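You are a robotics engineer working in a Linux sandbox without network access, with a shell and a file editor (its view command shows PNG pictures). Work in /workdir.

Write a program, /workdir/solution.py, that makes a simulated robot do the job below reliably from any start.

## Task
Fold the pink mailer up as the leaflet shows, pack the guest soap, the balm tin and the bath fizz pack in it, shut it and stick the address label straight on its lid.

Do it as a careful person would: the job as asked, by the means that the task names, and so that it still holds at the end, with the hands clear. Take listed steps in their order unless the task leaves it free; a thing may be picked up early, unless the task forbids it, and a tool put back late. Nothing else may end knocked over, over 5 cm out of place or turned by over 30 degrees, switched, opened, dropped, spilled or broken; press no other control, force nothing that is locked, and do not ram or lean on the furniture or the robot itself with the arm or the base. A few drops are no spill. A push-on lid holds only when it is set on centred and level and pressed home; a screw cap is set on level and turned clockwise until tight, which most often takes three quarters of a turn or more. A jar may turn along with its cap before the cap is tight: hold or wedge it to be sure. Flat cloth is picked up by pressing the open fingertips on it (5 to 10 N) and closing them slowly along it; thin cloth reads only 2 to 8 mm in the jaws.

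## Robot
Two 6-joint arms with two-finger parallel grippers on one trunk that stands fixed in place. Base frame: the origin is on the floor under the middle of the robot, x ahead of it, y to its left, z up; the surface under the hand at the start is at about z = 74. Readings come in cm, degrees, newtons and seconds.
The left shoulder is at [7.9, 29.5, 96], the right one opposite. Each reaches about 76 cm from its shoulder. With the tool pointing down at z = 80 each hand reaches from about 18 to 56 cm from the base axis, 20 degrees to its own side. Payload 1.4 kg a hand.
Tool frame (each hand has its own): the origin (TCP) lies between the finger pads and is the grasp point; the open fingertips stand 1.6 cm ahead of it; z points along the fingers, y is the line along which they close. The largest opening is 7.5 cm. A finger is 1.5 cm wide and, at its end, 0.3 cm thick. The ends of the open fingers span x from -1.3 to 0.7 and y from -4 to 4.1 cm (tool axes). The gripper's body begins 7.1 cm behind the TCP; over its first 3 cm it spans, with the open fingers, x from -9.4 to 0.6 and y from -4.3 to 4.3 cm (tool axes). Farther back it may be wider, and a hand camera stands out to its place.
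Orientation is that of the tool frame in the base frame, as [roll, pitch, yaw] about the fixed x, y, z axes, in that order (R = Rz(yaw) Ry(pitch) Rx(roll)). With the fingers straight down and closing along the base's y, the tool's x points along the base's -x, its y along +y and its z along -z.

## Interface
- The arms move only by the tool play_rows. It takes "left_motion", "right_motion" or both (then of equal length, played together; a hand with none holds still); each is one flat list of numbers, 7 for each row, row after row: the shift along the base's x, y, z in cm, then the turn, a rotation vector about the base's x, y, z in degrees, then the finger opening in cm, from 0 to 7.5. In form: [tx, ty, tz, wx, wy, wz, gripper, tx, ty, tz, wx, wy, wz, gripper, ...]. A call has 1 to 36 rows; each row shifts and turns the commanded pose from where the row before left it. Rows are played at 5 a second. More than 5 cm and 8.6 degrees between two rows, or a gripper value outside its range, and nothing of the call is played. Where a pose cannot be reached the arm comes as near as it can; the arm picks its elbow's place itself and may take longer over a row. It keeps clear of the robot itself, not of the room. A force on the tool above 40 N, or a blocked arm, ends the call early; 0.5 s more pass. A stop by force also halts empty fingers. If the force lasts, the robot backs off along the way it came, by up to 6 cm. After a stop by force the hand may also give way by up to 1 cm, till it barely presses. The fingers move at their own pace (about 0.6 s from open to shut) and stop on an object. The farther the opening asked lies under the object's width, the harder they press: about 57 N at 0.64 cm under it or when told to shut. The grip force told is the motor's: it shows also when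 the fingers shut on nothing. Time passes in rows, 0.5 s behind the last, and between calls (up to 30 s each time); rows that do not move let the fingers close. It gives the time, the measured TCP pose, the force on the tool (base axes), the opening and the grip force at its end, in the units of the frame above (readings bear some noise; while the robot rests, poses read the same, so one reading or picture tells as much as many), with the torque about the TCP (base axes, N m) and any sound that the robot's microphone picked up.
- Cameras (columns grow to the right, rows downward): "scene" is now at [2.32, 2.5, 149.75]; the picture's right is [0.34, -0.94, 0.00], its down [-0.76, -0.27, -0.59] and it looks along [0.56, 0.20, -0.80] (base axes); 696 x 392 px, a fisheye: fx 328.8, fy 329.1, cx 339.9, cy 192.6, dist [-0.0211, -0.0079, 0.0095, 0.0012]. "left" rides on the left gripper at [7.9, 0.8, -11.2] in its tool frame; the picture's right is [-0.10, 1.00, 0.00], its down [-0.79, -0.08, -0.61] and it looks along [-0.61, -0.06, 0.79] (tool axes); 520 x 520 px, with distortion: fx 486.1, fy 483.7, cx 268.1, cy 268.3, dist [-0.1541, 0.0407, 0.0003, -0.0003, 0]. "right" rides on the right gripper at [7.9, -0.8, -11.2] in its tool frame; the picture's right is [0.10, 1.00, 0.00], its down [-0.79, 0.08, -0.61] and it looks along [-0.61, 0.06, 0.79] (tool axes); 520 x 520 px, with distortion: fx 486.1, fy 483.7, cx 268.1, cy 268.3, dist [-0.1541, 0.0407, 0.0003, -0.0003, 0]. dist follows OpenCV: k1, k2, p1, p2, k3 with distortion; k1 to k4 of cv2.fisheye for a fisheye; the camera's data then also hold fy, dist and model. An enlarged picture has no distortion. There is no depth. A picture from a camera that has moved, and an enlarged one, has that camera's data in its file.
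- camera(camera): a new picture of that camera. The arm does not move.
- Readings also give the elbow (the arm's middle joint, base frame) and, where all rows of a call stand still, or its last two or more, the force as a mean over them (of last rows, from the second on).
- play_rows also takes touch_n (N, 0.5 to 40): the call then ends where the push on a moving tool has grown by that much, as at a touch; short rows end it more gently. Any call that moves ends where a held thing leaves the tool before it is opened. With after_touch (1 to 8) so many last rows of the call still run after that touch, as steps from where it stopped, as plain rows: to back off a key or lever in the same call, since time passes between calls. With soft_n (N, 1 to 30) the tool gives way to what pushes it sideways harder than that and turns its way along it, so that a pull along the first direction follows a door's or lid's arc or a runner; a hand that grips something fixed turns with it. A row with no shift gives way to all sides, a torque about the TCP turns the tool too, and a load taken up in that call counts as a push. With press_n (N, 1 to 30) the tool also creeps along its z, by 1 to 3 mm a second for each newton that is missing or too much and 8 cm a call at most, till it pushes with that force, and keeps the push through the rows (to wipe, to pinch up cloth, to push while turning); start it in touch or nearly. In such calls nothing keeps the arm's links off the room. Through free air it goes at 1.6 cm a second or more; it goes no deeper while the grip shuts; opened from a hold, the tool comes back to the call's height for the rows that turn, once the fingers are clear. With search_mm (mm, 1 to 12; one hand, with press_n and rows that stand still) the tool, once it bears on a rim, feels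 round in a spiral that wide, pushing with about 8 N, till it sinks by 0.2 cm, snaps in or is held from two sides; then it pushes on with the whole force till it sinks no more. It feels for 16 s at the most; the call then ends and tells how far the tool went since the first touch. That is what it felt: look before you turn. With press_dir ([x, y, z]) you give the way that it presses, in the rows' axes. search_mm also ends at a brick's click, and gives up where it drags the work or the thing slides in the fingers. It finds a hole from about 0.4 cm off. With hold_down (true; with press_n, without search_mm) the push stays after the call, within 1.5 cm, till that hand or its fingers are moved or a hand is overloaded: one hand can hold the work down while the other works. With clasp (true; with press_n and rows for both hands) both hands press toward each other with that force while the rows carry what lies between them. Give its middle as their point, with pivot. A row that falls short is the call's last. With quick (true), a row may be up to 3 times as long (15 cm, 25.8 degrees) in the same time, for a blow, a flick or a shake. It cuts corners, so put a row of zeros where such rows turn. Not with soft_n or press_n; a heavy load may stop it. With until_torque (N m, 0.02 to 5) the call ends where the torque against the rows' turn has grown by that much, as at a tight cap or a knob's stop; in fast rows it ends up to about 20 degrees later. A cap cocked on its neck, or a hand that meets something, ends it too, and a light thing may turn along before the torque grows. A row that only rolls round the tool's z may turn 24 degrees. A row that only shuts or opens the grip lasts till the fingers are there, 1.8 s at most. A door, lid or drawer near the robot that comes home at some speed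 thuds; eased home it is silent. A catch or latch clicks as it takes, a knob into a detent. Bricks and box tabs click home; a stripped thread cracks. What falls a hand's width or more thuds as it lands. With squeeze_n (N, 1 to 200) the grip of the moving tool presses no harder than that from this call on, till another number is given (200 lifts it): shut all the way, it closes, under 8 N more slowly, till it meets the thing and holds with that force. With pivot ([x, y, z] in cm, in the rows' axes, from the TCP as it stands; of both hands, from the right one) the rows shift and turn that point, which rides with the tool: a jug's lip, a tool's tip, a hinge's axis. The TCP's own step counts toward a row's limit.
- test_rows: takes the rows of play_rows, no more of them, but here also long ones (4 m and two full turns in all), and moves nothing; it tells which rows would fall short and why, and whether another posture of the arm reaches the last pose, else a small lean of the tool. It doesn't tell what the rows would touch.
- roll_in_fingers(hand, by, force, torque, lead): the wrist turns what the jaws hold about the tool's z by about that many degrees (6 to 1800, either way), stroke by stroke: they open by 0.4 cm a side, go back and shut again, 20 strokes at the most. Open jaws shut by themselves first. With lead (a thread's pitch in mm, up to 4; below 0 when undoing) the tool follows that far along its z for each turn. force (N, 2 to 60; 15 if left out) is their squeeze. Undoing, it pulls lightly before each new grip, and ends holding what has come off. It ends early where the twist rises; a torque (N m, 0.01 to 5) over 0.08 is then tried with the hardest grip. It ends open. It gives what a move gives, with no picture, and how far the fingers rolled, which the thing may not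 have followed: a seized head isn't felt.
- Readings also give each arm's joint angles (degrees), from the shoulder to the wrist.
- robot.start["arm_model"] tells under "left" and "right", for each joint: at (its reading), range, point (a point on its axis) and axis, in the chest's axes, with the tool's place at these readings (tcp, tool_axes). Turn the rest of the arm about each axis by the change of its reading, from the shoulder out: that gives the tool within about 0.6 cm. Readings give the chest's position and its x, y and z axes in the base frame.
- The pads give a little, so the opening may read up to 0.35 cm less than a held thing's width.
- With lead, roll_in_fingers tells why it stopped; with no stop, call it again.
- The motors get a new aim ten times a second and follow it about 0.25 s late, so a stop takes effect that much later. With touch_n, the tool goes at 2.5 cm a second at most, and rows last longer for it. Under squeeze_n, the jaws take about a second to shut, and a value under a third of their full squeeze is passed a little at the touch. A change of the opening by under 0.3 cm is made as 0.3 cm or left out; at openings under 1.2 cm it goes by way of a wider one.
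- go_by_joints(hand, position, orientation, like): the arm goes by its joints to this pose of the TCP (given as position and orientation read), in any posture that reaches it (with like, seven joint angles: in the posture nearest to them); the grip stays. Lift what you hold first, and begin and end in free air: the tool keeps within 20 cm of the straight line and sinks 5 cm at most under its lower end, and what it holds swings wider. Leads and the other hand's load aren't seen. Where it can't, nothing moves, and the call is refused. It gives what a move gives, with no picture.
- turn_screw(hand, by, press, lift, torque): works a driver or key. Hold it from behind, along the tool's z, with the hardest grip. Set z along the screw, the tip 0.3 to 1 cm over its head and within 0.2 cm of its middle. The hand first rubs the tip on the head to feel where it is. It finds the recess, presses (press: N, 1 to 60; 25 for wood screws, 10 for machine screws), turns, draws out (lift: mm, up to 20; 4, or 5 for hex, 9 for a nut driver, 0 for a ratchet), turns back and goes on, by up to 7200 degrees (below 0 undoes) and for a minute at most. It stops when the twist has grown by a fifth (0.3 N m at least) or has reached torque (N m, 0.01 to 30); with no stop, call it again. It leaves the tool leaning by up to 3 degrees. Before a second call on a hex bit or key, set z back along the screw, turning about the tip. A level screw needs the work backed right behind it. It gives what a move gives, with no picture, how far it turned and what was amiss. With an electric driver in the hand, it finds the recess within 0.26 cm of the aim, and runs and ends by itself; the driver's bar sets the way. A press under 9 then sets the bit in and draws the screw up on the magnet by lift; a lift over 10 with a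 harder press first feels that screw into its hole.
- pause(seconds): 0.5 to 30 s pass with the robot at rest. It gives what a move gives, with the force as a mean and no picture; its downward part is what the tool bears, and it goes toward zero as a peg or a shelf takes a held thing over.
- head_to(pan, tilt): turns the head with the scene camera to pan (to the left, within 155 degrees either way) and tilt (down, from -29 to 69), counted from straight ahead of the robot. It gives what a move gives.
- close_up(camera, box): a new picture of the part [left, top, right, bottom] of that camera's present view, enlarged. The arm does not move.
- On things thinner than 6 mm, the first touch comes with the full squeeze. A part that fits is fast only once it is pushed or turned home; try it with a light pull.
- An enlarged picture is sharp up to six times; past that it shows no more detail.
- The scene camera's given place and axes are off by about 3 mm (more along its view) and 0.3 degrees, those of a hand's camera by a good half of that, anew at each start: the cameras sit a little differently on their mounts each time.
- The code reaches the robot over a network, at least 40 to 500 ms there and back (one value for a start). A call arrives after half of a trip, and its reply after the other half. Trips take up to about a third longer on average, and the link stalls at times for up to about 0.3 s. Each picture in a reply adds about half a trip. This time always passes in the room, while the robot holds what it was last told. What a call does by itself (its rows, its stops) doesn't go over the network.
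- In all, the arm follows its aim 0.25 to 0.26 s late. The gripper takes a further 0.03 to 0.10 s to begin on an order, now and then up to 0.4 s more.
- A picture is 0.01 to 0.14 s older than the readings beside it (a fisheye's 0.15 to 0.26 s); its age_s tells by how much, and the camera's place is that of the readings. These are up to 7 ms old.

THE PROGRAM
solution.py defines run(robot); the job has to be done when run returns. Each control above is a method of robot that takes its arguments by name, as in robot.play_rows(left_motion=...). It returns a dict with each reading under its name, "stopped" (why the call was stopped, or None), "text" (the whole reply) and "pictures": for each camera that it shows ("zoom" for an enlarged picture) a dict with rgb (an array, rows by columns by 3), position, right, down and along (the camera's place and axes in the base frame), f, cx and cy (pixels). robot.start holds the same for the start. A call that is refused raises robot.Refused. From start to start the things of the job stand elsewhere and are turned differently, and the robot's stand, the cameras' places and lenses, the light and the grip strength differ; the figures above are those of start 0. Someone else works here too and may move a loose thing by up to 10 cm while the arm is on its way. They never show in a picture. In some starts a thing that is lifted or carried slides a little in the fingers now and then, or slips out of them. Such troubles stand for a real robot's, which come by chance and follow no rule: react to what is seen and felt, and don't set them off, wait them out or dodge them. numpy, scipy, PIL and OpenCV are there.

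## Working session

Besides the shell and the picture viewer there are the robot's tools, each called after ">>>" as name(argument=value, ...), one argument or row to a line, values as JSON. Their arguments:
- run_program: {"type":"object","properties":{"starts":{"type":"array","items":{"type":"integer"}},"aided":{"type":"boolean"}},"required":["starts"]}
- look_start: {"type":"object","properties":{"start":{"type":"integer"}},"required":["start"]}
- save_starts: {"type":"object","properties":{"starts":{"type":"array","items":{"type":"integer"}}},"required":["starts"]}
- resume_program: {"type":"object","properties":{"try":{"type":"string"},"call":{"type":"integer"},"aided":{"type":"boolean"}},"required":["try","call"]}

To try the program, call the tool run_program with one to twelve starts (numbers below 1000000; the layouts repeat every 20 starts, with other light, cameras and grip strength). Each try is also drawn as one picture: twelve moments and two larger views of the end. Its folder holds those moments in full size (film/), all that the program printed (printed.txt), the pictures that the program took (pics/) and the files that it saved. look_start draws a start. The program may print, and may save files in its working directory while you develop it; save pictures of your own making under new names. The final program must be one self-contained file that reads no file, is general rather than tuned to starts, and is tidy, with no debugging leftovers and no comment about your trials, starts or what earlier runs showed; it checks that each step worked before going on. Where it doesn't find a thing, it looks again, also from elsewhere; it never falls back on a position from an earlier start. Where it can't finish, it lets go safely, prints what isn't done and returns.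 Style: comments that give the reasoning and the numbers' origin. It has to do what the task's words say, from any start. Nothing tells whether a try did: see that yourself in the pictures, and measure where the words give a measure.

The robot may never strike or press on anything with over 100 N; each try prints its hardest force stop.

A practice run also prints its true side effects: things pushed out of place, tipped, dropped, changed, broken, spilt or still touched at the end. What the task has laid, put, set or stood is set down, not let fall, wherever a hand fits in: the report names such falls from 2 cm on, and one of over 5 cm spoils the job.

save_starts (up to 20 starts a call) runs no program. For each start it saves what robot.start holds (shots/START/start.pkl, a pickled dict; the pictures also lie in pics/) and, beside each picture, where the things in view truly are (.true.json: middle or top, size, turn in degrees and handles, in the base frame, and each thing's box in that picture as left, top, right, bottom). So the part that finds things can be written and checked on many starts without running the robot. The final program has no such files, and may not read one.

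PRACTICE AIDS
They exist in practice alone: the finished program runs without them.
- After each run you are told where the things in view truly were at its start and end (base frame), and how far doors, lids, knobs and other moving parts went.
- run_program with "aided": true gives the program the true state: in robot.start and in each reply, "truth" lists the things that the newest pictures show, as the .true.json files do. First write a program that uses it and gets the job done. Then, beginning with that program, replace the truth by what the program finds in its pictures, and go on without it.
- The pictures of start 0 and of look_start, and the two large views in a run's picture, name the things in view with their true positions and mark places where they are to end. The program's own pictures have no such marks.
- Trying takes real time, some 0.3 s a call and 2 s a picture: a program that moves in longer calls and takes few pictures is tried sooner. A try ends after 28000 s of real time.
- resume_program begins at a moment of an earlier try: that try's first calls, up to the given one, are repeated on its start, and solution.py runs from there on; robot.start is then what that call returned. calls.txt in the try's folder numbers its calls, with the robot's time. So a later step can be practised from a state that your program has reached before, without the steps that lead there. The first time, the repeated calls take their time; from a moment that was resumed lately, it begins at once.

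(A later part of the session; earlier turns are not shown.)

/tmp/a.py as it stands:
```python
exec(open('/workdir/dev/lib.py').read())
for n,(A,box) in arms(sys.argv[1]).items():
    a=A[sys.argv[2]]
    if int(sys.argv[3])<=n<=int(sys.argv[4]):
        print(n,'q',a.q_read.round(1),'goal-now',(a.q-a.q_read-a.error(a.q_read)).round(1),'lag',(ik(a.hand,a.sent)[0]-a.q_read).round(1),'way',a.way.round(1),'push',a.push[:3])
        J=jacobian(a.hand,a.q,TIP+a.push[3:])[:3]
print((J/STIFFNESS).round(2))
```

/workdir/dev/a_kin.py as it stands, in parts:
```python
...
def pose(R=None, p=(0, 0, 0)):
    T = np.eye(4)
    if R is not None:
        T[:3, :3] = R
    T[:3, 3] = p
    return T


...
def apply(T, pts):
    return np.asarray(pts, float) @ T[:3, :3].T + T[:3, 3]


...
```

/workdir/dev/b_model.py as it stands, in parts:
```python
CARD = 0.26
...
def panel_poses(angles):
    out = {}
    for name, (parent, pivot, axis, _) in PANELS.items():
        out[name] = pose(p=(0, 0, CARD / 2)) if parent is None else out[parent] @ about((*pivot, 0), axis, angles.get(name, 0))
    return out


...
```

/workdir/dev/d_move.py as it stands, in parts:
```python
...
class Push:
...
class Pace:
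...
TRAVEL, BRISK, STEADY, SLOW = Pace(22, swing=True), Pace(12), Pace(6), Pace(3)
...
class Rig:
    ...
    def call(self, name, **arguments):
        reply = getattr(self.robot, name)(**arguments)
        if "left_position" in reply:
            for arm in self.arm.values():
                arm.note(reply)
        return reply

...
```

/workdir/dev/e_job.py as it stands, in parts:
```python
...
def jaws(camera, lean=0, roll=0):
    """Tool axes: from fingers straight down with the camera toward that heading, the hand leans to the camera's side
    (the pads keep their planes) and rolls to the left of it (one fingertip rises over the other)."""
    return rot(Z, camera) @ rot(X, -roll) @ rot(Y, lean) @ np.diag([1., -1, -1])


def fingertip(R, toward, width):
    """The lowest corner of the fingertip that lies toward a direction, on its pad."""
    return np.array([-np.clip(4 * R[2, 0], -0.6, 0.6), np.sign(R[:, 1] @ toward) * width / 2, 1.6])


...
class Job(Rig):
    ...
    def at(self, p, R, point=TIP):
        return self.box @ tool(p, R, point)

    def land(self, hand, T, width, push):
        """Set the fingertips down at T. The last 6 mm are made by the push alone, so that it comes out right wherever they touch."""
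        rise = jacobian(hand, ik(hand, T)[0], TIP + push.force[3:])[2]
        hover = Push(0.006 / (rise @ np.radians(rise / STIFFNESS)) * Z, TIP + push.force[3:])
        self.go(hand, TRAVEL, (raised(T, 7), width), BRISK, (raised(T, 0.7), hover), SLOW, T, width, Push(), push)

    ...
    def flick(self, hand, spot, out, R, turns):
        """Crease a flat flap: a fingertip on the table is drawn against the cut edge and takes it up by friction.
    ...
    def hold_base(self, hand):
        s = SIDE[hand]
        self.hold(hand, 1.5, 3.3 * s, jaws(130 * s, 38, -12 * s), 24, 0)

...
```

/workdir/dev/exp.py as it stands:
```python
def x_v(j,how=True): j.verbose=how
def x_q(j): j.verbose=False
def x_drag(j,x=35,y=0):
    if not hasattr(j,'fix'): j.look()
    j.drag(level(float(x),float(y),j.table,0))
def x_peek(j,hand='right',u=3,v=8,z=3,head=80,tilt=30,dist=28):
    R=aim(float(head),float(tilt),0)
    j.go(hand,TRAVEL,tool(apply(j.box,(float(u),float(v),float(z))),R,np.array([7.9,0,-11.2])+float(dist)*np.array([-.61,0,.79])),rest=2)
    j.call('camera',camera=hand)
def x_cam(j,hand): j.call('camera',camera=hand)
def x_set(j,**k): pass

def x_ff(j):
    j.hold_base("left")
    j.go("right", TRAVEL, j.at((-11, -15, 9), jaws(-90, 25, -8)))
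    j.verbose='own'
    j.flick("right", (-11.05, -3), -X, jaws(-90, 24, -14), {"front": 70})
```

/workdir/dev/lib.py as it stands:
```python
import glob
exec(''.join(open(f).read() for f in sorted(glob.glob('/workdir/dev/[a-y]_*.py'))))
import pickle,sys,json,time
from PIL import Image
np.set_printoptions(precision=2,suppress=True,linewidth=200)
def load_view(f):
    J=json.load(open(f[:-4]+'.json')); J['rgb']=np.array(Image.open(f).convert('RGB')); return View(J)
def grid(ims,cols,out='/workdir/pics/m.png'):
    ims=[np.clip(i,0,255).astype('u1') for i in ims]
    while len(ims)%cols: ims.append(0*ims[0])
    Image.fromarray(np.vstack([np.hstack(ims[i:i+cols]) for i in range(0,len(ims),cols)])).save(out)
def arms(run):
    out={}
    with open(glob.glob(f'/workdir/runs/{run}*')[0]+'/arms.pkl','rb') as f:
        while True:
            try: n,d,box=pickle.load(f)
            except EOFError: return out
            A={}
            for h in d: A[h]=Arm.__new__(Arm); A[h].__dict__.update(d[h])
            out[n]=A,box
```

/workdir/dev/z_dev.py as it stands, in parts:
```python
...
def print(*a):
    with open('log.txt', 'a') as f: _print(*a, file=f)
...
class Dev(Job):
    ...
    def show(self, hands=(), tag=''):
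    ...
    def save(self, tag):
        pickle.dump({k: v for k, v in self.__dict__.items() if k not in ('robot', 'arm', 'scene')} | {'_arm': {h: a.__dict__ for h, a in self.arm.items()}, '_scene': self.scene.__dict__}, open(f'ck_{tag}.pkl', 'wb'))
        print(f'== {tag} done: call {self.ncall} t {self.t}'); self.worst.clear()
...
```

```bash
cd /workdir && ./L 2 2 400
```

```text
runs/060_start11
== x_v done: call 94 t 234.3
95 l[ 0.8 3.6 -0.4] e[-0.7 0.3 -0.7] r[1 1 0] f[ 0.5 0.3 -22.3] w0.0/40 box[ 0.4 -0.4 0.1] 0/0 B=34 LBe=86 RBe=91
96 r[-11.2 -15.1 8.7] e[-0.2 -0.1 -0.3] r[0 1 0] f[ 0. -0.2 1.2] w2.6/0
97 r[-11.9 -3.5 0.3] e[0.2 0.5 0.3] r[ 1 -1 0] f[ 0.1 -0.6 -4.5] w6.5/0
98 r[-11.2 -3.9 0.3] e[-0.4 0.1 0.3] r[0 1 0] f[ 6.2 0.3 -7.1] w4.3/2
99 r[-6.7 -4.3 4.5] e[ 0.9 -0.3 -0.5] r[-1 -2 0] f[ 0.2 -0.3 0.4] w4.2/0
100 r[-5.8 -3.6 6.9] e[ 0.5 -0.2 0.3] r[ 0 -1 0] f[-0.5 0.6 -1.3] w4.2/0
101 r[-6.1 -5.9 4.4] e[2.1 0.6 1. ] r[ 1 -5 -1] f[-0.5 -0.8 0.9] w2.6/0
102 r[-2.4 -6. 4.9] e[3.2 0.5 1.4] r[ 1 -7 -1] f[ 0. 0.2 -0.7] w2.6/0
103 r[-2.8 -7.1 0.6] e[-1. -0.6 -0.8] r[-1 2 0] f[-0.3 -0.4 1. ] w2.6/0
104 r[-4.3 -5.9 9.7] e[0.2 0.2 0.1] r[0 0 0] f[-0.1 -0.2 -0.1] w2.6/0
105 snap look 144 box[ 0.4 -0.4 0.1] 0/0 B=34 LBe~86 RBe~91
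== fold_front done: call 105 t 262.4
106 r[ -4. -11.5 2. ] e[-0. 0. 0.2] r[0 0 0] f[ 0.2 -0.1 0.1] w0.0/42
107 r[-2.2 -9.1 2.2] e[0.1 0.5 0.4] r[1 0 0] f[ 0.3 -0.1 1.4] w0.0/42
108 r[-3.9 -6.8 1.5] e[-1.2 -0.1 -0.3] r[-1 2 0] f[ 0.2 -0.4 3.3] w0.0/42
109 r[-7.1 -5.7 1. ] e[-1.9 -0.6 -0.8] r[-1 4 0] f[ 0.2 -0.5 1.6] w0.0/41
110 r[ -2.5 -10.2 8.9] e[0.2 0.1 0.1] r[ 0 -1 0] f[-0.3 -0.3 0.9] w0.0/42
111 snap look 150 box[ 0.4 -0.4 0.1] 0/0 B=34 LBe~86 RBe=91
== fold_front_ear_right done: call 111 t 272.4
```

View /workdir/pics/m.png

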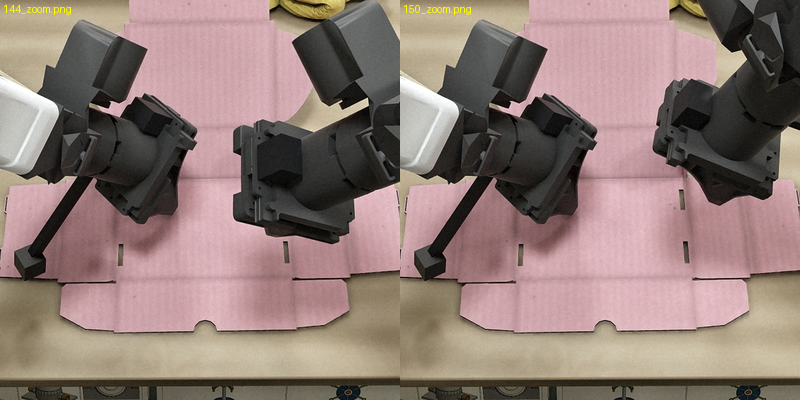

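```bash
cd /workdir && cat >> dev/exp.py <<'E'
def x_split(j):
    go=j.go
    def g(hand,*path,**k):
        if len(path)>8 and isinstance(path[0],Pace) and not path[0].swing:
            for it in path[1:]: go(hand,path[0],it,rest=0)
        else: go(hand,*path,**k)
    j.go=g
def x_ff(j):
    j.hold_base("left")
    j.go("right", TRAVEL, j.at((-11, -15, 9), jaws(-90, 25, -8)))
    j.verbose='own'; x_split(j)
    j.flick("right", (-11.05, -4), -X, jaws(-90, 18, -9), {"front": 70})
    del j.go
E
./B "x_ff" 056_start11/ck_x_v.pkl
```

```text
(40.2, -1, 3) x_ff t=259 hands=2.1[6, 5]@97 cmd hands=1.9[11, 5]@99
resume at call 94
```

>>> resume_program(
  try="056_start11",
  call=94,
  aided=true,
)

```text
start 11: the program ran to its end; ended at 259 s after 26 calls; force stops 0; side effects: gift box is still touched; picture: runs/061_start11/film.png
truly, at the start (base frame, cm): pink mailer middle [33.3, 1.5, 74.1], turned -95.0 degrees; guest soap middle [45.3, 34.4, 75.9], turned -127.0 degrees; pink mailer inside top [33.7, 1.5, 74.3], turned -95.0 degrees; balm tin middle [51.6, 29.7, 75.8], turned -127.0 degrees; bath fizz pack middle [57.8, 25.0, 76.0], turned -127.0 degrees; address label middle [50.7, -42.9, 81.5], turned -78.0 degrees; pink mailer right outer wall middle [32.3, -9.9, 74.1], turned to -0.0 degrees (shut 90.0, open 0.0); pink mailer right wall top middle [32.1, -12.9, 74.1], turned to 0.0 degrees (shut 90.0, open 0.0); pink mailer right inner wall middle [31.8, -15.8, 74.1], turned to 0.0 degrees (shut 90.0, open 0.0); pink mailer right front ear middle [24.2, -8.7, 74.1], turned to -0.0 degrees (shut 90.0, open 0.0); pink mailer right back ear middle [40.5, -10.1, 74.1], turned to 0.0 degrees (shut 90.0, open 0.0); pink mailer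 front wall middle [25.1, 2.3, 74.1], turned to -0.0 degrees (shut 90.0, open 0.0); pink mailer back wall middle [41.6, 0.8, 74.1], turned to -0.0 degrees (shut 90.0, open 0.0); pink mailer right lid wing middle [49.0, -9.5, 74.1], turned to 0.0 degrees (shut 90.0, open 0.0); pink mailer lid middle [49.7, 0.1, 74.1], turned to -0.0 degrees (shut 90.0, open 0.0); pink mailer left outer wall middle [34.3, 13.0, 74.1], turned to -0.0 degrees (shut 90.0, open 0.0)
truly, at the end (base frame, cm): pink mailer middle [40.4, -0.8, 74.1], turned -89.0 degrees; guest soap middle [45.3, 34.4, 75.9], turned -127.0 degrees; pink mailer inside top [40.8, -0.8, 74.3], turned -89.0 degrees; bath fizz pack middle [57.8, 25.0, 76.0], turned -127.0 degrees; pink mailer left back ear middle [46.6, 7.9, 77.6], turned to 86.5 degrees (shut 90.0, open 0.0); pink mailer back wall middle [48.3, -0.7, 75.7], turned to 34.5 degrees (shut 90.0, open 0.0); pink mailer left outer wall middle [40.3, 10.7, 74.2], turned to 0.1 degrees (shut 90.0, open 0.0); pink mailer front wall middle [32.1, -0.9, 74.2], turned to 0.3 degrees (shut 90.0, open 0.0); pink mailer right front ear middle [32.4, -11.8, 74.2], turned to 0.7 degrees (shut 90.0, open 0.0); pink mailer left wall top middle [40.2, 13.7, 74.2], turned to 0.0 degrees (shut 90.0, open 0.0); pink mailer left front ear middle [32.1, 10.1, 74.2], turned to 1.2 degrees (shut 90.0, open 0.0); pink mailer right outer wall middle [40.5, -12.3, 74.2], turned to 0.4 degrees (shut 90.0, open 0.0); pink mailer right back ear middle [46.8, -9.1, 77.6], turned to 91.4 degrees (shut 90.0, open 0.0); pink mailer left inner wall middle [40.2, 16.6, 74.2], turned to -0.1 degrees (shut 90.0, open 0.0); pink mailer lid middle [55.0, -0.6, 80.2], turned to -0.4 degrees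 (shut 90.0, open 0.0); pink mailer right wall top middle [40.6, -15.3, 74.2], turned to 0.3 degrees (shut 90.0, open 0.0)
truly, parts that move: pink mailer right outer wall turns from 90 (shut) to 0 (open) degrees: -0 at the start, -0 to 0.4 on the way, 0.4 at the end; pink mailer right wall top turns from 90 (shut) to 0 (open) degrees: 0 at the start, 0 to 0.3 on the way, 0.3 at the end; pink mailer right inner wall turns from 90 (shut) to 0 (open) degrees: 0 at the start, 0 to 0.1 on the way, 0.1 at the end; pink mailer right front ear turns from 90 (shut) to 0 (open) degrees: -0 at the start, -0 to 0.7 on the way, 0.7 at the end; pink mailer right back ear turns from 90 (shut) to 0 (open) degrees: 0 at the start, 0 to 91.4 on the way, 91.4 at the end; pink mailer front wall turns from 90 (shut) to 0 (open) degrees: -0 at the start, -0 to 4.5 on the way, 0.3 at the end; pink mailer back wall turns from 90 (shut) to 0 (open) degrees: -0 at the start, -0 to 34.5 on the way, 34.5 at the end; pink mailer right lid wing turns from 90 (shut) to 0 (open) degrees: 0 at the start, 0 to 0 on the way, 0 at the end
```

```bash
cd /workdir && ./L 1 1 100; d=$(ls -d runs/* | sort -V | tail -1); python3 - $d <<'E'
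import sys,glob
from PIL import Image
fs=sorted(glob.glob(sys.argv[1]+'/pics/*_right.png'))[-11:-3]
m=Image.new('RGB',(1200,600))
for k,f in enumerate(fs): m.paste(Image.open(f).crop((270,130,430,290)).resize((300,300),Image.LANCZOS),(k%4*300,k//4*300))
m.save('pics/m.png')
E
```

```text
runs/061_start11
95 l[ 0.8 3.6 -0.4] e[-0.7 0.3 -0.7] r[1 1 0] f[ 0.4 0.5 -22.2] w0.0/40 box[ 0.4 -0.4 0.1] 0/0 B=34 LBe=86 RBe=91
96 r[-11.1 -15.1 8.8] e[-0.1 -0.1 -0.2] r[0 1 0] f[-0. -0. 0.7] w2.6/0
98 r[-11.9 -3.6 0.3] e[0.2 0.4 0.3] r[ 1 -1 0] f[ 0.2 -0.4 -4.9] w6.5/0
100 r[-11.2 -3.9 0.3] e[-0.4 0.1 0.3] r[0 1 0] f[ 6.1 0.2 -6.9] w4.3/2
102 r[-10.7 -4. 0.2] e[ 0.1 -0. 0.2] r[ 0 -1 0] f[ 5.1 0.2 -1.2] w4.3/2
104 r[-10.7 -3.9 0.6] e[ 0.1 0.1 -0.2] r[ 0 -1 0] f[ 4.2 -0.9 2.1] w4.3/2 box[ 0.4 -0.4 0.1] 0/0 B=34 F=4 LBe=86 RBe=91
106 r[-10.7 -4. 1. ] e[-0.1 0. -0.6] r[-1 0 0] f[ 4.2 -1.1 2.7] w4.3/1 box[ 0.4 -0.4 0.1] 0/0 B=34 LBe=86 RBe=91
108 r[-7.9 -3.5 2.8] e[2.5 0.5 0.5] r[ 1 -6 -1] f[ 0.8 -0.1 -0.3] w4.2/0
110 r[-7.4 -3.4 3.4] e[2.6 0.6 0.4] r[ 1 -6 0] f[ 0.1 -0.6 -0. ] w4.2/0
112 r[-7.1 -3.5 3.9] e[2.4 0.5 0.3] r[ 1 -5 -1] f[ 0.3 -0.4 -1. ] w4.2/0
114 r[-6.9 -3.7 4.3] e[2.1 0.3 0.1] r[ 0 -4 -1] f[ 0.3 -0.3 -1.1] w4.2/0
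116 r[-6.6 -3.8 4.7] e[1.7 0.2 0.1] r[ 0 -4 0] f[ 0.5 -0.1 -2.1] w4.2/0
118 r[-6.5 -4.1 4.6] e[ 1.1 -0.1 -0.4] r[-1 -2 0] f[ 0.2 -0.4 -0.4] w4.2/0
120 r[-5.8 -3.5 6.9] e[ 0.6 -0.1 0.4] r[ 0 -2 0] f[-0.2 0.6 -2.2] w4.2/0
== x_ff done: call 120 t 258.9
```

View /workdir/pics/m.png

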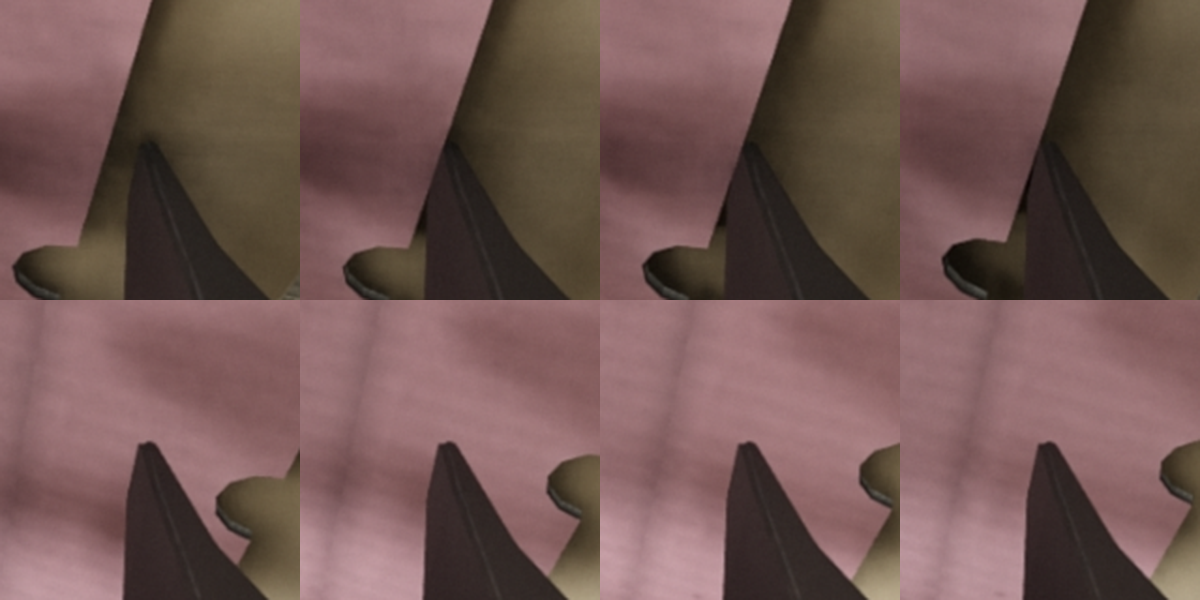

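```bash
cd /workdir && cat >> dev/exp.py <<'E'
def x_ft(j):
    j.hold_base("left")
    j.go("right", TRAVEL, j.at((-11, -15, 9), jaws(-90, 25, -8)))
    hand,spot,out='right',(-11.05,-4),-X
    for cam,lean,roll,F in ((-90,18,-9,5),(-90,18,-9,9),(-90,18,-25,5),(-90,18,-25,9),(-90,10,-32,9),(-90,4,-25,5),(-120,10,-20,6)):
        R=jaws(cam,lean,roll)
        point, wide = fingertip(R, out, 4.2), fingertip(R, out, 6.6)
        def step(a):
            P = panel_poses({'front':a})['front']
            return j.at(apply(P, (*spot, -CARD / 2) - 0.2 * out), R, point), Push((j.box @ P)[:3, :3] @ (a/20 * Z - F * out), point)
        T,push=step(0)
        j.land(hand, j.at((*spot, 0) + out, R, wide), 6.6, Push(-4.5 * Z, wide))
        j.go(hand, (T, 4.2, Push(push.force[:3] - 4.5 * Z, point)), 4.2, rest=0)
        j.show([hand],f'{cam,lean,roll,F}')
        j.go(hand,Pace(4),push,step(7),step(16),rest=0); j.show([hand])
        j.call('pause',seconds=2); j.show([hand])
        j.go(hand,(step(16)[0],Push()),(pose(p=-2*X)@step(16)[0],6.6))
E
./B "x_ft" 056_start11/ck_x_v.pkl
```

```text
(40.2, -1, 3) x_ft t=302 hands=1.7[6, 5]@128 cmd hands=0.5[12, 11]@129 cmd trunk=2.1[8]@117 trunk=2.4[9]@131
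resume at call 94
```

```bash
cd /workdir && sed -i 's/(-90,4,-25,5),(-120,10,-20,6))/(-120,10,-20,6),(-90,6,-25,5))/' dev/exp.py; ./B "x_ft" 056_start11/ck_x_v.pkl
```

```text
(40.2, -1, 3) x_ft t=302 hands=1.7[6, 5]@123 cmd hands=0.5[12, 11]@124 cmd trunk=2.1[8]@117 trunk=2.4[9]@126
resume at call 94
```

>>> resume_program(
  try="056_start11",
  call=94,
  aided=true,
)

```text
start 11: the program ran to its end; ended at 282 s after 22 calls; force stops 1, the hardest at 40 N; side effects: gift box is still touched; picture: runs/062_start11/film.png
truly, at the start (base frame, cm): pink mailer middle [33.3, 1.5, 74.1], turned -95.0 degrees; guest soap middle [45.3, 34.4, 75.9], turned -127.0 degrees; pink mailer inside top [33.7, 1.5, 74.3], turned -95.0 degrees; balm tin middle [51.6, 29.7, 75.8], turned -127.0 degrees; bath fizz pack middle [57.8, 25.0, 76.0], turned -127.0 degrees; address label middle [50.7, -42.9, 81.5], turned -78.0 degrees; pink mailer right outer wall middle [32.3, -9.9, 74.1], turned to -0.0 degrees (shut 90.0, open 0.0); pink mailer right wall top middle [32.1, -12.9, 74.1], turned to 0.0 degrees (shut 90.0, open 0.0); pink mailer right inner wall middle [31.8, -15.8, 74.1], turned to 0.0 degrees (shut 90.0, open 0.0); pink mailer right front ear middle [24.2, -8.7, 74.1], turned to -0.0 degrees (shut 90.0, open 0.0); pink mailer right back ear middle [40.5, -10.1, 74.1], turned to 0.0 degrees (shut 90.0, open 0.0); pink mailer front wall middle [25.1, 2.3, 74.1], turned to -0.0 degrees (shut 90.0, open 0.0); pink mailer back wall middle [41.6, 0.8, 74.1], turned to -0.0 degrees (shut 90.0, open 0.0); pink mailer right lid wing middle [49.0, -9.5, 74.1], turned to 0.0 degrees (shut 90.0, open 0.0); pink mailer lid middle [49.7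, 0.1, 74.1], turned to -0.0 degrees (shut 90.0, open 0.0); pink mailer left outer wall middle [34.3, 13.0, 74.1], turned to -0.0 degrees (shut 90.0, open 0.0)
truly, at the end (base frame, cm): pink mailer middle [40.8, -0.7, 74.1], turned -87.0 degrees; guest soap middle [45.3, 34.4, 75.9], turned -127.0 degrees; pink mailer inside top [41.2, -0.7, 74.3], turned -87.0 degrees; address label middle [50.7, -42.9, 81.5], turned -78.0 degrees; pink mailer front wall middle [32.6, -1.1, 74.2], turned to 0.2 degrees (shut 90.0, open 0.0); pink mailer back wall middle [48.7, -0.3, 75.7], turned to 34.4 degrees (shut 90.0, open 0.0); pink mailer left outer wall middle [40.2, 10.8, 74.2], turned to 0.1 degrees (shut 90.0, open 0.0); pink mailer right front ear middle [33.2, -12.1, 74.2], turned to 0.7 degrees (shut 90.0, open 0.0); pink mailer left wall top middle [40.1, 13.8, 74.2], turned to 0.0 degrees (shut 90.0, open 0.0); pink mailer left front ear middle [32.1, 9.8, 74.2], turned to 1.2 degrees (shut 90.0, open 0.0); pink mailer right outer wall middle [41.4, -12.2, 74.2], turned to 0.3 degrees (shut 90.0, open 0.0); pink mailer right back ear middle [47.6, -8.8, 77.6], turned to 91.4 degrees (shut 90.0, open 0.0); pink mailer left inner wall middle [40.0, 16.7, 74.2], turned to -0.1 degrees (shut 90.0, open 0.0); pink mailer lid middle [55.4, 0.0, 80.2], turned to -0.4 degrees (shut 90.0, open 0.0); pink mailer left lid wing middle [55.0, 9.7, 80.3], turned to 0.1 degrees (shut 90.0, open 0.0); pink mailer right wall top middle [41.6, -15.2, 74.2], turned to 0.3 degrees (shut 90.0, open 0.0)
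truly, parts that move: pink mailer right outer wall turns from 90 (shut) to 0 (open) degrees: -0 at the start, -0 to 0.4 on the way, 0.3 at the end; pink mailer right wall top turns from 90 (shut) to 0 (open) degrees: 0 at the start, 0 to 0.3 on the way, 0.3 at the end; pink mailer right inner wall turns from 90 (shut) to 0 (open) degrees: 0 at the start, 0 to 0.1 on the way, 0.1 at the end; pink mailer right front ear turns from 90 (shut) to 0 (open) degrees: -0 at the start, -0 to 0.7 on the way, 0.7 at the end; pink mailer right back ear turns from 90 (shut) to 0 (open) degrees: 0 at the start, 0 to 91.4 on the way, 91.4 at the end; pink mailer front wall turns from 90 (shut) to 0 (open) degrees: -0 at the start, -0 to 8.6 on the way, 0.2 at the end; pink mailer back wall turns from 90 (shut) to 0 (open) degrees: -0 at the start, -0 to 34.5 on the way, 34.4 at the end; pink mailer right lid wing turns from 90 (shut) to 0 (open) degrees: 0 at the start, 0 to 0 on the way, 0 at the end
```

```bash
cd /workdir && ./L 1 1 100 | sed 's/B.34//; s/LBe.*//'
```

```text
runs/062_start11
95 l[ 0.8 3.7 -0.4] e[-0.7 0.4 -0.7] r[1 1 0] f[ 0.5 0.1 -22.7] w0.0/40 box[ 0.4 -0.4 0.1] 0/0  
96 r[-11.3 -15.1 8.7] e[-0.3 -0.1 -0.3] r[0 1 0] f[ 0.3 0.2 -0.1] w2.6/0
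97 r[-11.9 -3.6 0.3] e[0.1 0.4 0.3] r[ 1 -1 0] f[ 0.2 -0.3 -5.2] w6.5/0
98 r[-11.2 -3.9 0.3] e[-0.4 0.1 0.3] r[0 0 0] f[ 6.1 0.2 -6.8] w4.3/2
98 (-90, 18, -9, 5) r[-11.2 -3.9 0.3] e[-0.4 0.1 0.3] r[0 0 0] f[ 6.1 0.2 -6.8] w4.3/2 box[ 0.4 -0.4 0.1] 0/0  
99 r[-10.7 -3.9 0.9] e[-0. 0.1 -0.5] r[ 0 -1 0] f[ 4. -1.5 4.3] w4.3/3 box[ 0.4 -0.4 0.1] 0/0  F=8 
99 r[-10.7 -3.9 0.9] e[-0. 0.1 -0.5] r[ 0 -1 0] f[ 4. -1.5 4.3] w4.3/3
100 r[-10.7 -3.9 1. ] e[-0. 0.1 -0.5] r[ 0 -1 0] f[ 4. -1.4 4. ] w4.3/2 box[ 0.4 -0.4 0.1] 0/0  F=9 
101 r[-10.6 -3.3 2.1] e[-0. 0.1 0.1] r[0 0 0] f[ 0.2 0. -0.7] w6.6/0 box[ 0.4 -0.4 0.1] 0/0  
102 r[-12. -3.4 0.3] e[0.1 0.6 0.3] r[ 1 -1 1] f[ 0.4 -0.8 -4.1] w6.6/0
103 r[-10.6 -3.8 0.3] e[0.2 0.2 0.3] r[ 0 -1 0] f[ 9.2 0.2 -6.2] w4.3/4
103 (-90, 18, -9, 9) r[-10.6 -3.8 0.3] e[0.2 0.2 0.3] r[ 0 -1 0] f[ 9.2 0.2 -6.2] w4.3/4 box[ 0.4 -0.4 0.1] 0/0  
104 r[-5. -2.7 3.7] e[5.7 1.3 2.2] r[ 2 -12 -2] f[ 2.1 1.1 -3.1] w4.2/0 box[ 0.8 -0.3 0.1] 2/0  
104 r[-5. -2.7 3.7] e[5.7 1.3 2.2] r[ 2 -12 -2] f[ 2.1 1.1 -3.1] w4.2/0
105 r[-5. -2.7 3.7] e[5.7 1.3 2.3] r[ 2 -12 -2] f[ 2.2 1.2 -3.3] w4.2/0
106 r[-10.4 -3.6 2.2] e[ 0.2 -0.2 0.2] r[ 0 -1 0] f[ 0. 0.7 -1.7] w6.6/0
107 r[-11.8 -3.4 0.4] e[0.3 0.6 0.4] r[ 1 -1 0] f[ 2.3 0.8 -11.4] w6.6/0
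108 r[-11.2 -4. 0.4] e[-0.3 0. 0.4] r[0 0 0] f[ 9.2 1.9 -13.3] w4.2/0
108 (-90, 18, -25, 5) r[-11.2 -4. 0.4] e[-0.3 0. 0.4] r[0 0 0] f[ 9.2 1.9 -13.3] w4.2/0 box[ 0.8 -0.3 0.1] 2/0  
109 r[-7.9 -3.1 3. ] e[2.7 0.9 1.6] r[ 2 -6 -1] f[ 1.6 0.4 -2.9] w4.2/0
109 r[-7.9 -3.1 3. ] e[2.7 0.9 1.6] r[ 2 -6 -1] f[ 1.6 0.4 -2.9] w4.2/0
110 r[-8. -3.2 3. ] e[2.7 0.8 1.6] r[ 2 -6 -1] f[ 1.7 0.5 -2.9] w4.2/0
111 r[-10.8 -3.2 2.6] e[0.1 0.2 0.1] r[0 0 0] f[ 0.7 0.3 -1.6] w6.6/0
112 r[-11.8 -3.2 0.4] e[0.2 0.8 0.4] r[ 1 -1 0] f[ 2.1 0.5 -10.5] w6.6/0
   !! 113 ['stops so far: 1, the hardest at 40 N', 'stopped in row 4 (right hand): the force on the tool passed its limit at 40 N (the readings are from after the stop); the commanded pose is now the measured one']
113 r[-10.9 -3.7 0.5] e[-0. 0.3 0.5] r[1 0 0] f[ 12.1 1.3 -11.1] w4.2/0
   !! 114 ['stops so far: 1, the hardest at 40 N']
   !! 115 ['stops so far: 1, the hardest at 40 N']
 " + str(reply["stopped"] or short and short[2]))
<run_path>.Failed: a move ended early: stopped in row 4 (right hand): the force on the tool passed its limit at 40 N (the readings are from after the stop); the commanded pose is now the measured one

116 snap fail 156 box[ 0.8 -0.3 0.1] 2/0  
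```

```bash
cd /workdir && cut -c1-150 runs/054*/log.txt | sed 's/box.*0\/0//; s/LBe.*RBe...//' | head -24; grep -l " F=[1-9][0-9]" runs/*/log.txt; grep -h " F[=~][1-9][0-9]" runs/*/log.txt | cut -c1-200 | head -12
```

```text
== x_v done: call 87 t 215.8
88 l[ 0.6 3.7 -0.4] e[-0.9 0.4 -0.6] f[ 0.8 -0.1 -22.9] w0.0/42  B=36 
89 r[-11.2 -14.9 8.8] e[-0.2 0.1 -0.2] f[-0.4 -1.4 4.4] w2.6/0  B=36 
90 r[-11.8 -4. -0.7] e[-1. -1. -0.8] f[ 1.1 0.5 -4.8] w6.7/0  B=36 
91 r[-11.9 -4.3 -0.7] e[-1.1 -1.3 -0.7] f[ 8.2 1.6 -7.9] w4.7/8  B=36 
92 r[-11.9 -4.2 -0.6] e[-1. -1.2 -0.6] f[ 8.4 1.8 -4.2] w4.7/8  B=36 
93 r[-12. -4.3 -0.2] e[-1.3 -1.3 -1.3] f[ 7.1 0.2 -0.7] w4.6/4  B=36 
94 r[-8.4 -2.4 3.3] e[2. 0.6 1.1] f[ 2.5 0.6 -1.3] w4.5/0  B=36 
95 r[-7.8 -2.6 3.6] e[2. 0.4 0.6] f[ 0.7 -0.6 -0.6] w4.5/0  B=36 
96 r[-7.5 -3.1 4.1] e[ 1.5 -0.1 0.1] f[ 0.2 -0.4 -0.8] w4.5/0  B=36 
97 r[-7.1 -3.2 4.5] e[ 0.9 -0.2 -0.1] f[ 0.9 0.2 -3.1] w4.5/0  B=36 
98 r[-5.8 -2.5 7.3] e[ 0.5 -0.1 0.2] f[ 0.6 1.3 -3.4] w4.5/0  B=36 
99 r[ -0.3 -19.8 0.1] e[-0.3 0. 0. ] f[ 0.4 -0.2 -3.9] w6.7/0  B=36 
100 r[ -0.4 -19.7 0.2] e[-0.4 0.1 0.2] f[ 0.5 5.6 -3. ] w4.5/2  B=36 
101 r[ -0.3 -19.7 0.2] e[-0.3 0.1 0.2] f[0.5 5.6 0.7] w4.5/2  B=36 
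102 r[ -0.4 -19.8 0.8] e[-0.4 -0.1 -0.3] f[0.1 5.7 1.7] w4.5/3  B=36  Ro=3
103 r[ -0.4 -19.7 1.9] e[-0.4 -0.3 -0.3] f[-0. 5.9 -0. ] w4.5/3  B=36  Ri=6 Ro=4 Rt=7
104 r[ -0.4 -19.4 2.7] e[-0.4 -0.6 -0.4] f[-0.1 5.7 -0. ] w4.5/3  B=36  Ri=10 Ro=4 Rt=11
105 r[ -0.4 -19. 3.6] e[-0.4 -1.2 -0.5] f[-0.2 5.7 -0.9] w4.5/3  B=36  Ri=13 Ro=7 Rt=13
106 r[ -0.4 -18.6 4.1] e[-0.4 -1.8 -0.6] f[-0.3 5.7 -0.9] w4.5/2  B=36  Ri=15 Ro=7 Rt=17
107 r[ 0.6 -15.6 6.7] e[ 0.3 -0.6 0.1] f[-0.3 1.1 0.9] w4.5/0  B=36 
== x_tf done: call 107 t 252.2
runs/019_start5/log.txt
runs/021_start5/log.txt
runs/023_start5/log.txt
runs/025_start5/log.txt
runs/026_start5/log.txt
runs/027_start0/log.txt
runs/031_start25/log.txt
62 r[-11.2 -6.1 1.7] e[-0.4 -0.1 0. ] w5.2 box[ 0.1 -0.9 0.1] 1/0 F=17
63 r[-10.8 -6.2 2.5] e[-0.4 -0.2 -0.1] w5.2 box[ 0.1 -0.9 0.1] 1/0 F=26
64 snap 088 box[ 0.1 -0.9 0.1] 1/0 F=26
65 r[-11.3 -6. 1.7] e[-0.5 -0. -0. ] w5.3 box[ 0.1 -0.6 0.1] -1/0 F=18 Rt=1
66 r[-10.9 -6. 2.5] e[-0.4 -0. -0.1] w5.2 box[ 0.1 -0.6 0.1] -1/0 F=27 Rt=1
57 r[-10.4 -5.9 3.2] e[-0.5 0.1 -0.2] w4.7 box[-0.2 1. 0.2] -1/0 B=5 F=14 RBe=6 RFe=1 Ri=18
58 snap 080 box[-0.3 1. 0.2] -1/0 B=5 F=14 RBe=6 RFe=1 Ri=18
59 r[-10.6 -6. 5.7] e[-0.2 -0. -0.2] w7.5 box[-0.2 1. 0.1] -1/0 B=5 F=14 RBe=6 RFe=1 Ri=18
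60 r[-10.9 -5.9 7.7] e[-0. 0.1 -0. ] w7.5 box[-0.2 1. 0.1] -1/0 B=5 F=14 RBe=6 RFe=1 Ri=18
61 snap 083 box[-0.2 1. 0.1] -1/0 B=5 F=14 RBe=6 RFe=1 Ri=18
67 snap fail 092 box[-0. -0.1 0.1] 0/0 B=5 F=14 RFe=1
67 r[-10.8 -4.1 0.4] e[-1.2 -0.1 -0. ] w7.5 box[-0.1 -0.1 0.1] 0/0 B=6 F=14 Lid=-1 RFe=1
```

```bash
cd /workdir && python3 /tmp/a.py 062 right 97 101; python3 /tmp/a.py 061 right 101 109
```

```text
97 q [ 47.9  27.6 125.3   6.4   5.6 -42.4] goal-now [-0.2  0.5  0.   0.4 -0.1 -0.1] lag [ 0.1  2.9  1.4  2.6 -1.2 -0. ] way [ 1.   1.   1.   1.  -1.   0.3] push [ 0.   0.  -4.5]
98 q [ 48.   27.8 125.6   6.7   5.7 -42. ] goal-now [-0.3  0.7 -0.3 -0.6 -0.2 -0.5] lag [-1.   2.6  0.  -6.  -4.9 -1.9] way [ 0.9  1.   1.  -1.  -1.   0.2] push [ 5.    0.09 -4.5 ]
99 q [ 47.8  26.5 124.8   7.9   4.8 -42.8] goal-now [-0.5 -0.6 -0.7  1.8  0.8 -0.2] lag [-1.5 -2.5 -3.  -1.8 -3.5 -2.7] way [-0.5 -1.  -1.   1.  -0.5 -1. ] push [ 5.03  0.09 -0.61]
101 q [ 50.2  23.5 128.    7.8   4.8 -40.2] goal-now [-0.   0.2 -0.  -0.  -0.1  0.1] lag [ 0.2 -1.3  0.7 -1.3 -1.   0.8] way [ 1. -1.  1. -1. -1.  1.] push [0. 0. 0.]
[[-0.19 -0.09 -0.2  -0.94 -0.79 -0.25]
 [ 0.17 -0.11 -0.24 -1.12  0.7  -0.  ]
 [ 0.   -0.24 -0.16 -0.31 -0.07 -0.04]]
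101 q [ 47.9  27.6 125.4   5.9   4.8 -42.4] goal-now [-0.2  0.6 -0.4  0.3  0.7 -0.2] lag [-0.9 -1.5 -2.8 -6.1 -4.  -1.9] way [ 0.9 -1.  -1.  -1.  -1.  -0. ] push [5.   0.09 0.  ]
103 q [ 47.9  27.  125.2   6.8   4.8 -42.4] goal-now [-0.3 -0.2 -0.5  1.3  0.7 -0.3] lag [-1.  -2.1 -2.8 -2.1 -3.9 -2.2] way [ 0.6 -1.  -1.   1.  -0.9 -0.3] push [ 4.96  0.09 -0.61]
105 q [ 47.7  26.7 124.2   8.9   4.8 -42.7] goal-now [-0.5 -1.  -0.2  1.1  0.8 -0.2] lag [-1.6 -2.7 -2.4 -2.2 -3.3 -2.7] way [-0.7 -1.  -1.   1.  -0.5 -1. ] push [ 4.85  0.08 -1.24]
107 q [ 46.3  24.8 122.7   7.9   2.6 -44.5] goal-now [ 0.5 -0.   0.4  3.9  3.3  1.2] lag [-0.6 -1.6 -1.7  1.   0.  -1.2] way [-1.  -1.  -1.   1.   0.3 -1. ] push [ 4.66  0.08 -1.86]
109 q [ 45.9  24.3 121.7   9.    2.8 -45. ] goal-now [ 0.4 -0.2  0.3  4.7  3.3  1.3] lag [-0.6 -1.5 -1.6  2.1  1.  -1. ] way [-1. -1. -1.  1.  1. -1.] push [ 4.39  0.08 -2.45]
[[-0.18 -0.09 -0.21 -1.02 -0.76 -0.29]
 [ 0.17 -0.1  -0.22 -1.08  0.72  0.11]
 [ 0.   -0.24 -0.16 -0.21 -0.   -0.01]]
```

```bash
cd /workdir && python3 - <<'E'
import re
s=open('dev/exp.py').read()
s=s.replace("hand,spot,out='right',(-11.05,-4),-X","hand,spot,out='right',(-11.05,-7),-X")
s=re.sub(r"for cam,lean,roll,F in .*","for cam,lean,roll,F in ((-90,2,-9,3.5),(-90,2,-9,5),(-90,2,-3,5),(-90,2,-16,5),(-90,18,-3,5),(-90,2,-9,7)):",s)
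s=s.replace("        j.show([hand],f'{cam,lean,roll,F}')\n","        print(cam,lean,roll,F)\n")
s=s.replace("step(7),step(16),rest=0); j.show([hand])","step(7),step(14),step(21),rest=0)")
open('dev/exp.py','w').write(s)
E
./B "x_ft" 056_start11/ck_x_v.pkl
```

```text
-90 2 -9 3.5
-90 2 -9 5
-90 2 -3 5
-90 2 -16 5
-90 18 -3 5
-90 2 -9 7
(40.2, -1, 3) x_ft t=291 hands=1.3[6, 5]@107 cmd hands=1.0[6, 5]@107
resume at call 94
```

>>> resume_program(
  try="056_start11",
  call=94,
  aided=true,
)

```text
start 11: the program ran to its end; ended at 304 s after 32 calls; force stops 0; side effects: gift box is still touched; picture: runs/063_start11/film.png
truly, at the start (base frame, cm): pink mailer middle [33.3, 1.5, 74.1], turned -95.0 degrees; guest soap middle [45.3, 34.4, 75.9], turned -127.0 degrees; pink mailer inside top [33.7, 1.5, 74.3], turned -95.0 degrees; balm tin middle [51.6, 29.7, 75.8], turned -127.0 degrees; bath fizz pack middle [57.8, 25.0, 76.0], turned -127.0 degrees; address label middle [50.7, -42.9, 81.5], turned -78.0 degrees; pink mailer right outer wall middle [32.3, -9.9, 74.1], turned to -0.0 degrees (shut 90.0, open 0.0); pink mailer right wall top middle [32.1, -12.9, 74.1], turned to 0.0 degrees (shut 90.0, open 0.0); pink mailer right inner wall middle [31.8, -15.8, 74.1], turned to 0.0 degrees (shut 90.0, open 0.0); pink mailer right front ear middle [24.2, -8.7, 74.1], turned to -0.0 degrees (shut 90.0, open 0.0); pink mailer right back ear middle [40.5, -10.1, 74.1], turned to 0.0 degrees (shut 90.0, open 0.0); pink mailer front wall middle [25.1, 2.3, 74.1], turned to -0.0 degrees (shut 90.0, open 0.0); pink mailer back wall middle [41.6, 0.8, 74.1], turned to -0.0 degrees (shut 90.0, open 0.0); pink mailer right lid wing middle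 [49.0, -9.5, 74.1], turned to 0.0 degrees (shut 90.0, open 0.0); pink mailer lid middle [49.7, 0.1, 74.1], turned to -0.0 degrees (shut 90.0, open 0.0); pink mailer left outer wall middle [34.3, 13.0, 74.1], turned to -0.0 degrees (shut 90.0, open 0.0)
truly, at the end (base frame, cm): pink mailer middle [40.6, -0.7, 74.1], turned -88.0 degrees; guest soap middle [45.3, 34.4, 75.9], turned -127.0 degrees; pink mailer inside top [41.0, -0.7, 74.3], turned -88.0 degrees; bath fizz pack middle [57.8, 25.0, 76.0], turned -127.0 degrees; address label middle [50.7, -42.9, 81.5], turned -78.0 degrees; pink mailer right front ear middle [32.8, -11.9, 74.2], turned to 0.7 degrees (shut 90.0, open 0.0); pink mailer left back ear middle [46.7, 8.1, 77.6], turned to 86.5 degrees (shut 90.0, open 0.0); pink mailer back wall middle [48.4, -0.5, 75.7], turned to 34.4 degrees (shut 90.0, open 0.0); pink mailer front wall middle [32.3, -1.0, 74.2], turned to 0.6 degrees (shut 90.0, open 0.0); pink mailer left outer wall middle [40.2, 10.8, 74.2], turned to 0.2 degrees (shut 90.0, open 0.0); pink mailer left wall top middle [40.1, 13.8, 74.2], turned to 0.0 degrees (shut 90.0, open 0.0); pink mailer right outer wall middle [40.9, -12.2, 74.2], turned to 0.2 degrees (shut 90.0, open 0.0); pink mailer left front ear middle [32.1, 10.0, 74.2], turned to 1.2 degrees (shut 90.0, open 0.0); pink mailer right wall top middle [41.0, -15.2, 74.2], turned to 0.3 degrees (shut 90.0, open 0.0); pink mailer right back ear middle [47.2, -8.9, 77.6], turned to 91.4 degrees (shut 90.0, open 0.0); pink mailer left inner wall middle [40.1, 16.7, 74.2], turned to -0.1 degrees (shut 90.0, open 0.0)
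truly, parts that move: pink mailer right outer wall turns from 90 (shut) to 0 (open) degrees: -0 at the start, -0 to 0.4 on the way, 0.2 at the end; pink mailer right wall top turns from 90 (shut) to 0 (open) degrees: 0 at the start, 0 to 0.3 on the way, 0.3 at the end; pink mailer right inner wall turns from 90 (shut) to 0 (open) degrees: 0 at the start, 0 to 0.1 on the way, 0.1 at the end; pink mailer right front ear turns from 90 (shut) to 0 (open) degrees: -0 at the start, -0 to 0.7 on the way, 0.7 at the end; pink mailer right back ear turns from 90 (shut) to 0 (open) degrees: 0 at the start, 0 to 91.4 on the way, 91.4 at the end; pink mailer front wall turns from 90 (shut) to 0 (open) degrees: -0 at the start, -0 to 1.2 on the way, 0.6 at the end; pink mailer back wall turns from 90 (shut) to 0 (open) degrees: -0 at the start, -0 to 34.5 on the way, 34.4 at the end; pink mailer right lid wing turns from 90 (shut) to 0 (open) degrees: 0 at the start, 0 to 0 on the way, 0 at the end
```

```bash
cd /workdir && ./L 1 1 100 | sed 's/B.34//; s/LBe.*//'
```

```text
runs/063_start11
95 l[ 0.8 3.7 -0.4] e[-0.7 0.4 -0.7] r[1 1 0] f[ 0.7 -0.1 -22.8] w0.0/40 box[ 0.4 -0.4 0.1] 0/0  
96 r[-11.2 -15. 8.8] e[-0.2 -0. -0.2] r[0 1 0] f[-0.1 -0.3 1.5] w2.6/0
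97 r[-12.1 -6.9 0.3] e[-0.1 0.1 0.3] r[0 0 0] f[ 0.5 -0.3 -7.9] w6.5/0
98 r[-11.5 -7.1 0.3] e[-0.6 -0.1 0.3] r[0 1 0] f[ 4.7 -0.2 -6.8] w4.2/1
-90 2 -9 3.5
99 r[-8.6 -6.2 2.6] e[2. 0.8 0.7] r[ 1 -4 0] f[ 1.9 -0.2 -4.7] w4.2/0
100 r[-8.6 -6.2 2.6] e[2. 0.8 0.7] r[ 1 -4 0] f[ 1.9 -0.2 -4.9] w4.2/0
101 r[-10.2 -7. 2. ] e[ 0.4 -0.2 0.2] r[-1 -1 0] f[ 0.5 0.1 -5.3] w6.6/0
102 r[-12.1 -6.7 0.3] e[-0.1 0.3 0.3] r[0 0 0] f[ 0.9 -0.7 -9.3] w6.6/0
103 r[-11.6 -6.8 0.3] e[-0.7 0.2 0.3] r[0 1 0] f[ 6.8 -0.6 -8.2] w4.2/2
-90 2 -9 5
104 r[-7.9 -6.1 2.7] e[2.7 0.9 0.8] r[ 1 -6 0] f[ 2. 0.2 -3.7] w4.2/0
105 r[-7.9 -6.1 2.7] e[2.7 0.9 0.8] r[ 1 -6 0] f[ 1.9 0.2 -3.5] w4.2/0
106 r[-9.9 -6.8 2. ] e[ 0.7 -0. 0.2] r[ 0 -2 0] f[-0.7 0.2 -2.2] w6.5/0
107 r[-12.2 -6.7 0.2] e[-0.2 0.3 0.2] r[0 0 0] f[ 0.6 -0.7 -6.7] w6.5/0
108 r[-10.7 -6.7 0.2] e[0.2 0.3 0.2] r[ 0 -1 0] f[ 5.1 -0.4 -7. ] w4.4/5
-90 2 -3 5
109 r[-7.9 -6.3 2.7] e[2.6 0.7 0.8] r[ 1 -5 0] f[ 1.8 0.5 -2.1] w4.2/0 box[ 0.5 -0.3 0.1] 0/0  
110 r[-7.6 -6.3 2.8] e[2.9 0.7 0.9] r[ 1 -6 0] f[ 1.6 0.5 -3.5] w4.2/0
111 r[-10.3 -7.1 1.6] e[ 0.3 -0.3 0. ] r[-1 -1 0] f[-0.2 0.1 -3.5] w6.6/0
112 r[-11.9 -6.8 0.3] e[0.2 0.2 0.3] r[0 0 0] f[ 0.7 -0.1 -7.7] w6.6/0
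113 r[-11.2 -7. 0.4] e[-0.3 0. 0.4] r[0 1 0] f[ 6.6 0. -7.9] w4.2/2
-90 2 -16 5
114 r[-8. -5.9 2.9] e[2.6 1.1 1.1] r[ 2 -6 0] f[ 1.9 -0.3 -3.2] w4.2/0
115 r[-7.8 -5.7 3.1] e[2.8 1.3 1.2] r[ 2 -6 0] f[ 1.9 -0.3 -3.3] w4.2/0
116 r[-9.9 -6.3 2.2] e[0.8 0.5 0.2] r[ 1 -2 0] f[-0.2 -0.6 -3.5] w6.6/0
117 r[-12.2 -6.7 0.2] e[-0.2 0.3 0.2] r[0 0 0] f[ 0.7 -0.6 -3.4] w6.6/0
118 r[-10.6 -6.9 0.2] e[0.3 0.1 0.2] r[ 0 -1 0] f[ 4.9 0. -4.1] w4.3/2
-90 18 -3 5
119 r[-7.5 -5.7 3. ] e[3. 1.3 1.2] r[ 2 -6 0] f[ 2.5 0.5 -4.7] w4.2/0
120 r[-7.5 -5.8 3. ] e[3.1 1.2 1.2] r[ 2 -6 0] f[ 2.4 0.5 -4.6] w4.2/0
121 r[-10.4 -6.5 1.9] e[ 0.2 -0.1 0.1] r[ 0 -1 0] f[-0.2 0.4 -0.8] w6.6/0
122 r[-12.2 -6.9 0.3] e[-0.1 0.1 0.3] r[0 0 0] f[ 0.6 -0.4 -7.6] w6.6/0
123 r[-11.1 -7.1 0.3] e[-0.3 -0.1 0.3] r[0 0 0] f[ 7.6 0.1 -5.8] w4.2/3
-90 2 -9 7
124 r[-6.7 -5.8 3.2] e[3.8 1.2 1.3] r[ 2 -8 0] f[ 2.2 0.6 -2.8] w4.2/0 box[ 0.6 -0.3 0.1] 1/0  
125 r[-6.6 -5.8 3.2] e[3.9 1.2 1.4] r[ 2 -8 0] f[ 2.1 0.6 -3.3] w4.2/0
126 r[-9.8 -6.7 2. ] e[0.8 0.1 0.2] r[ 0 -2 0] f[-1.6 0.2 -0. ] w6.6/0
== x_ft done: call 126 t 303.8
```

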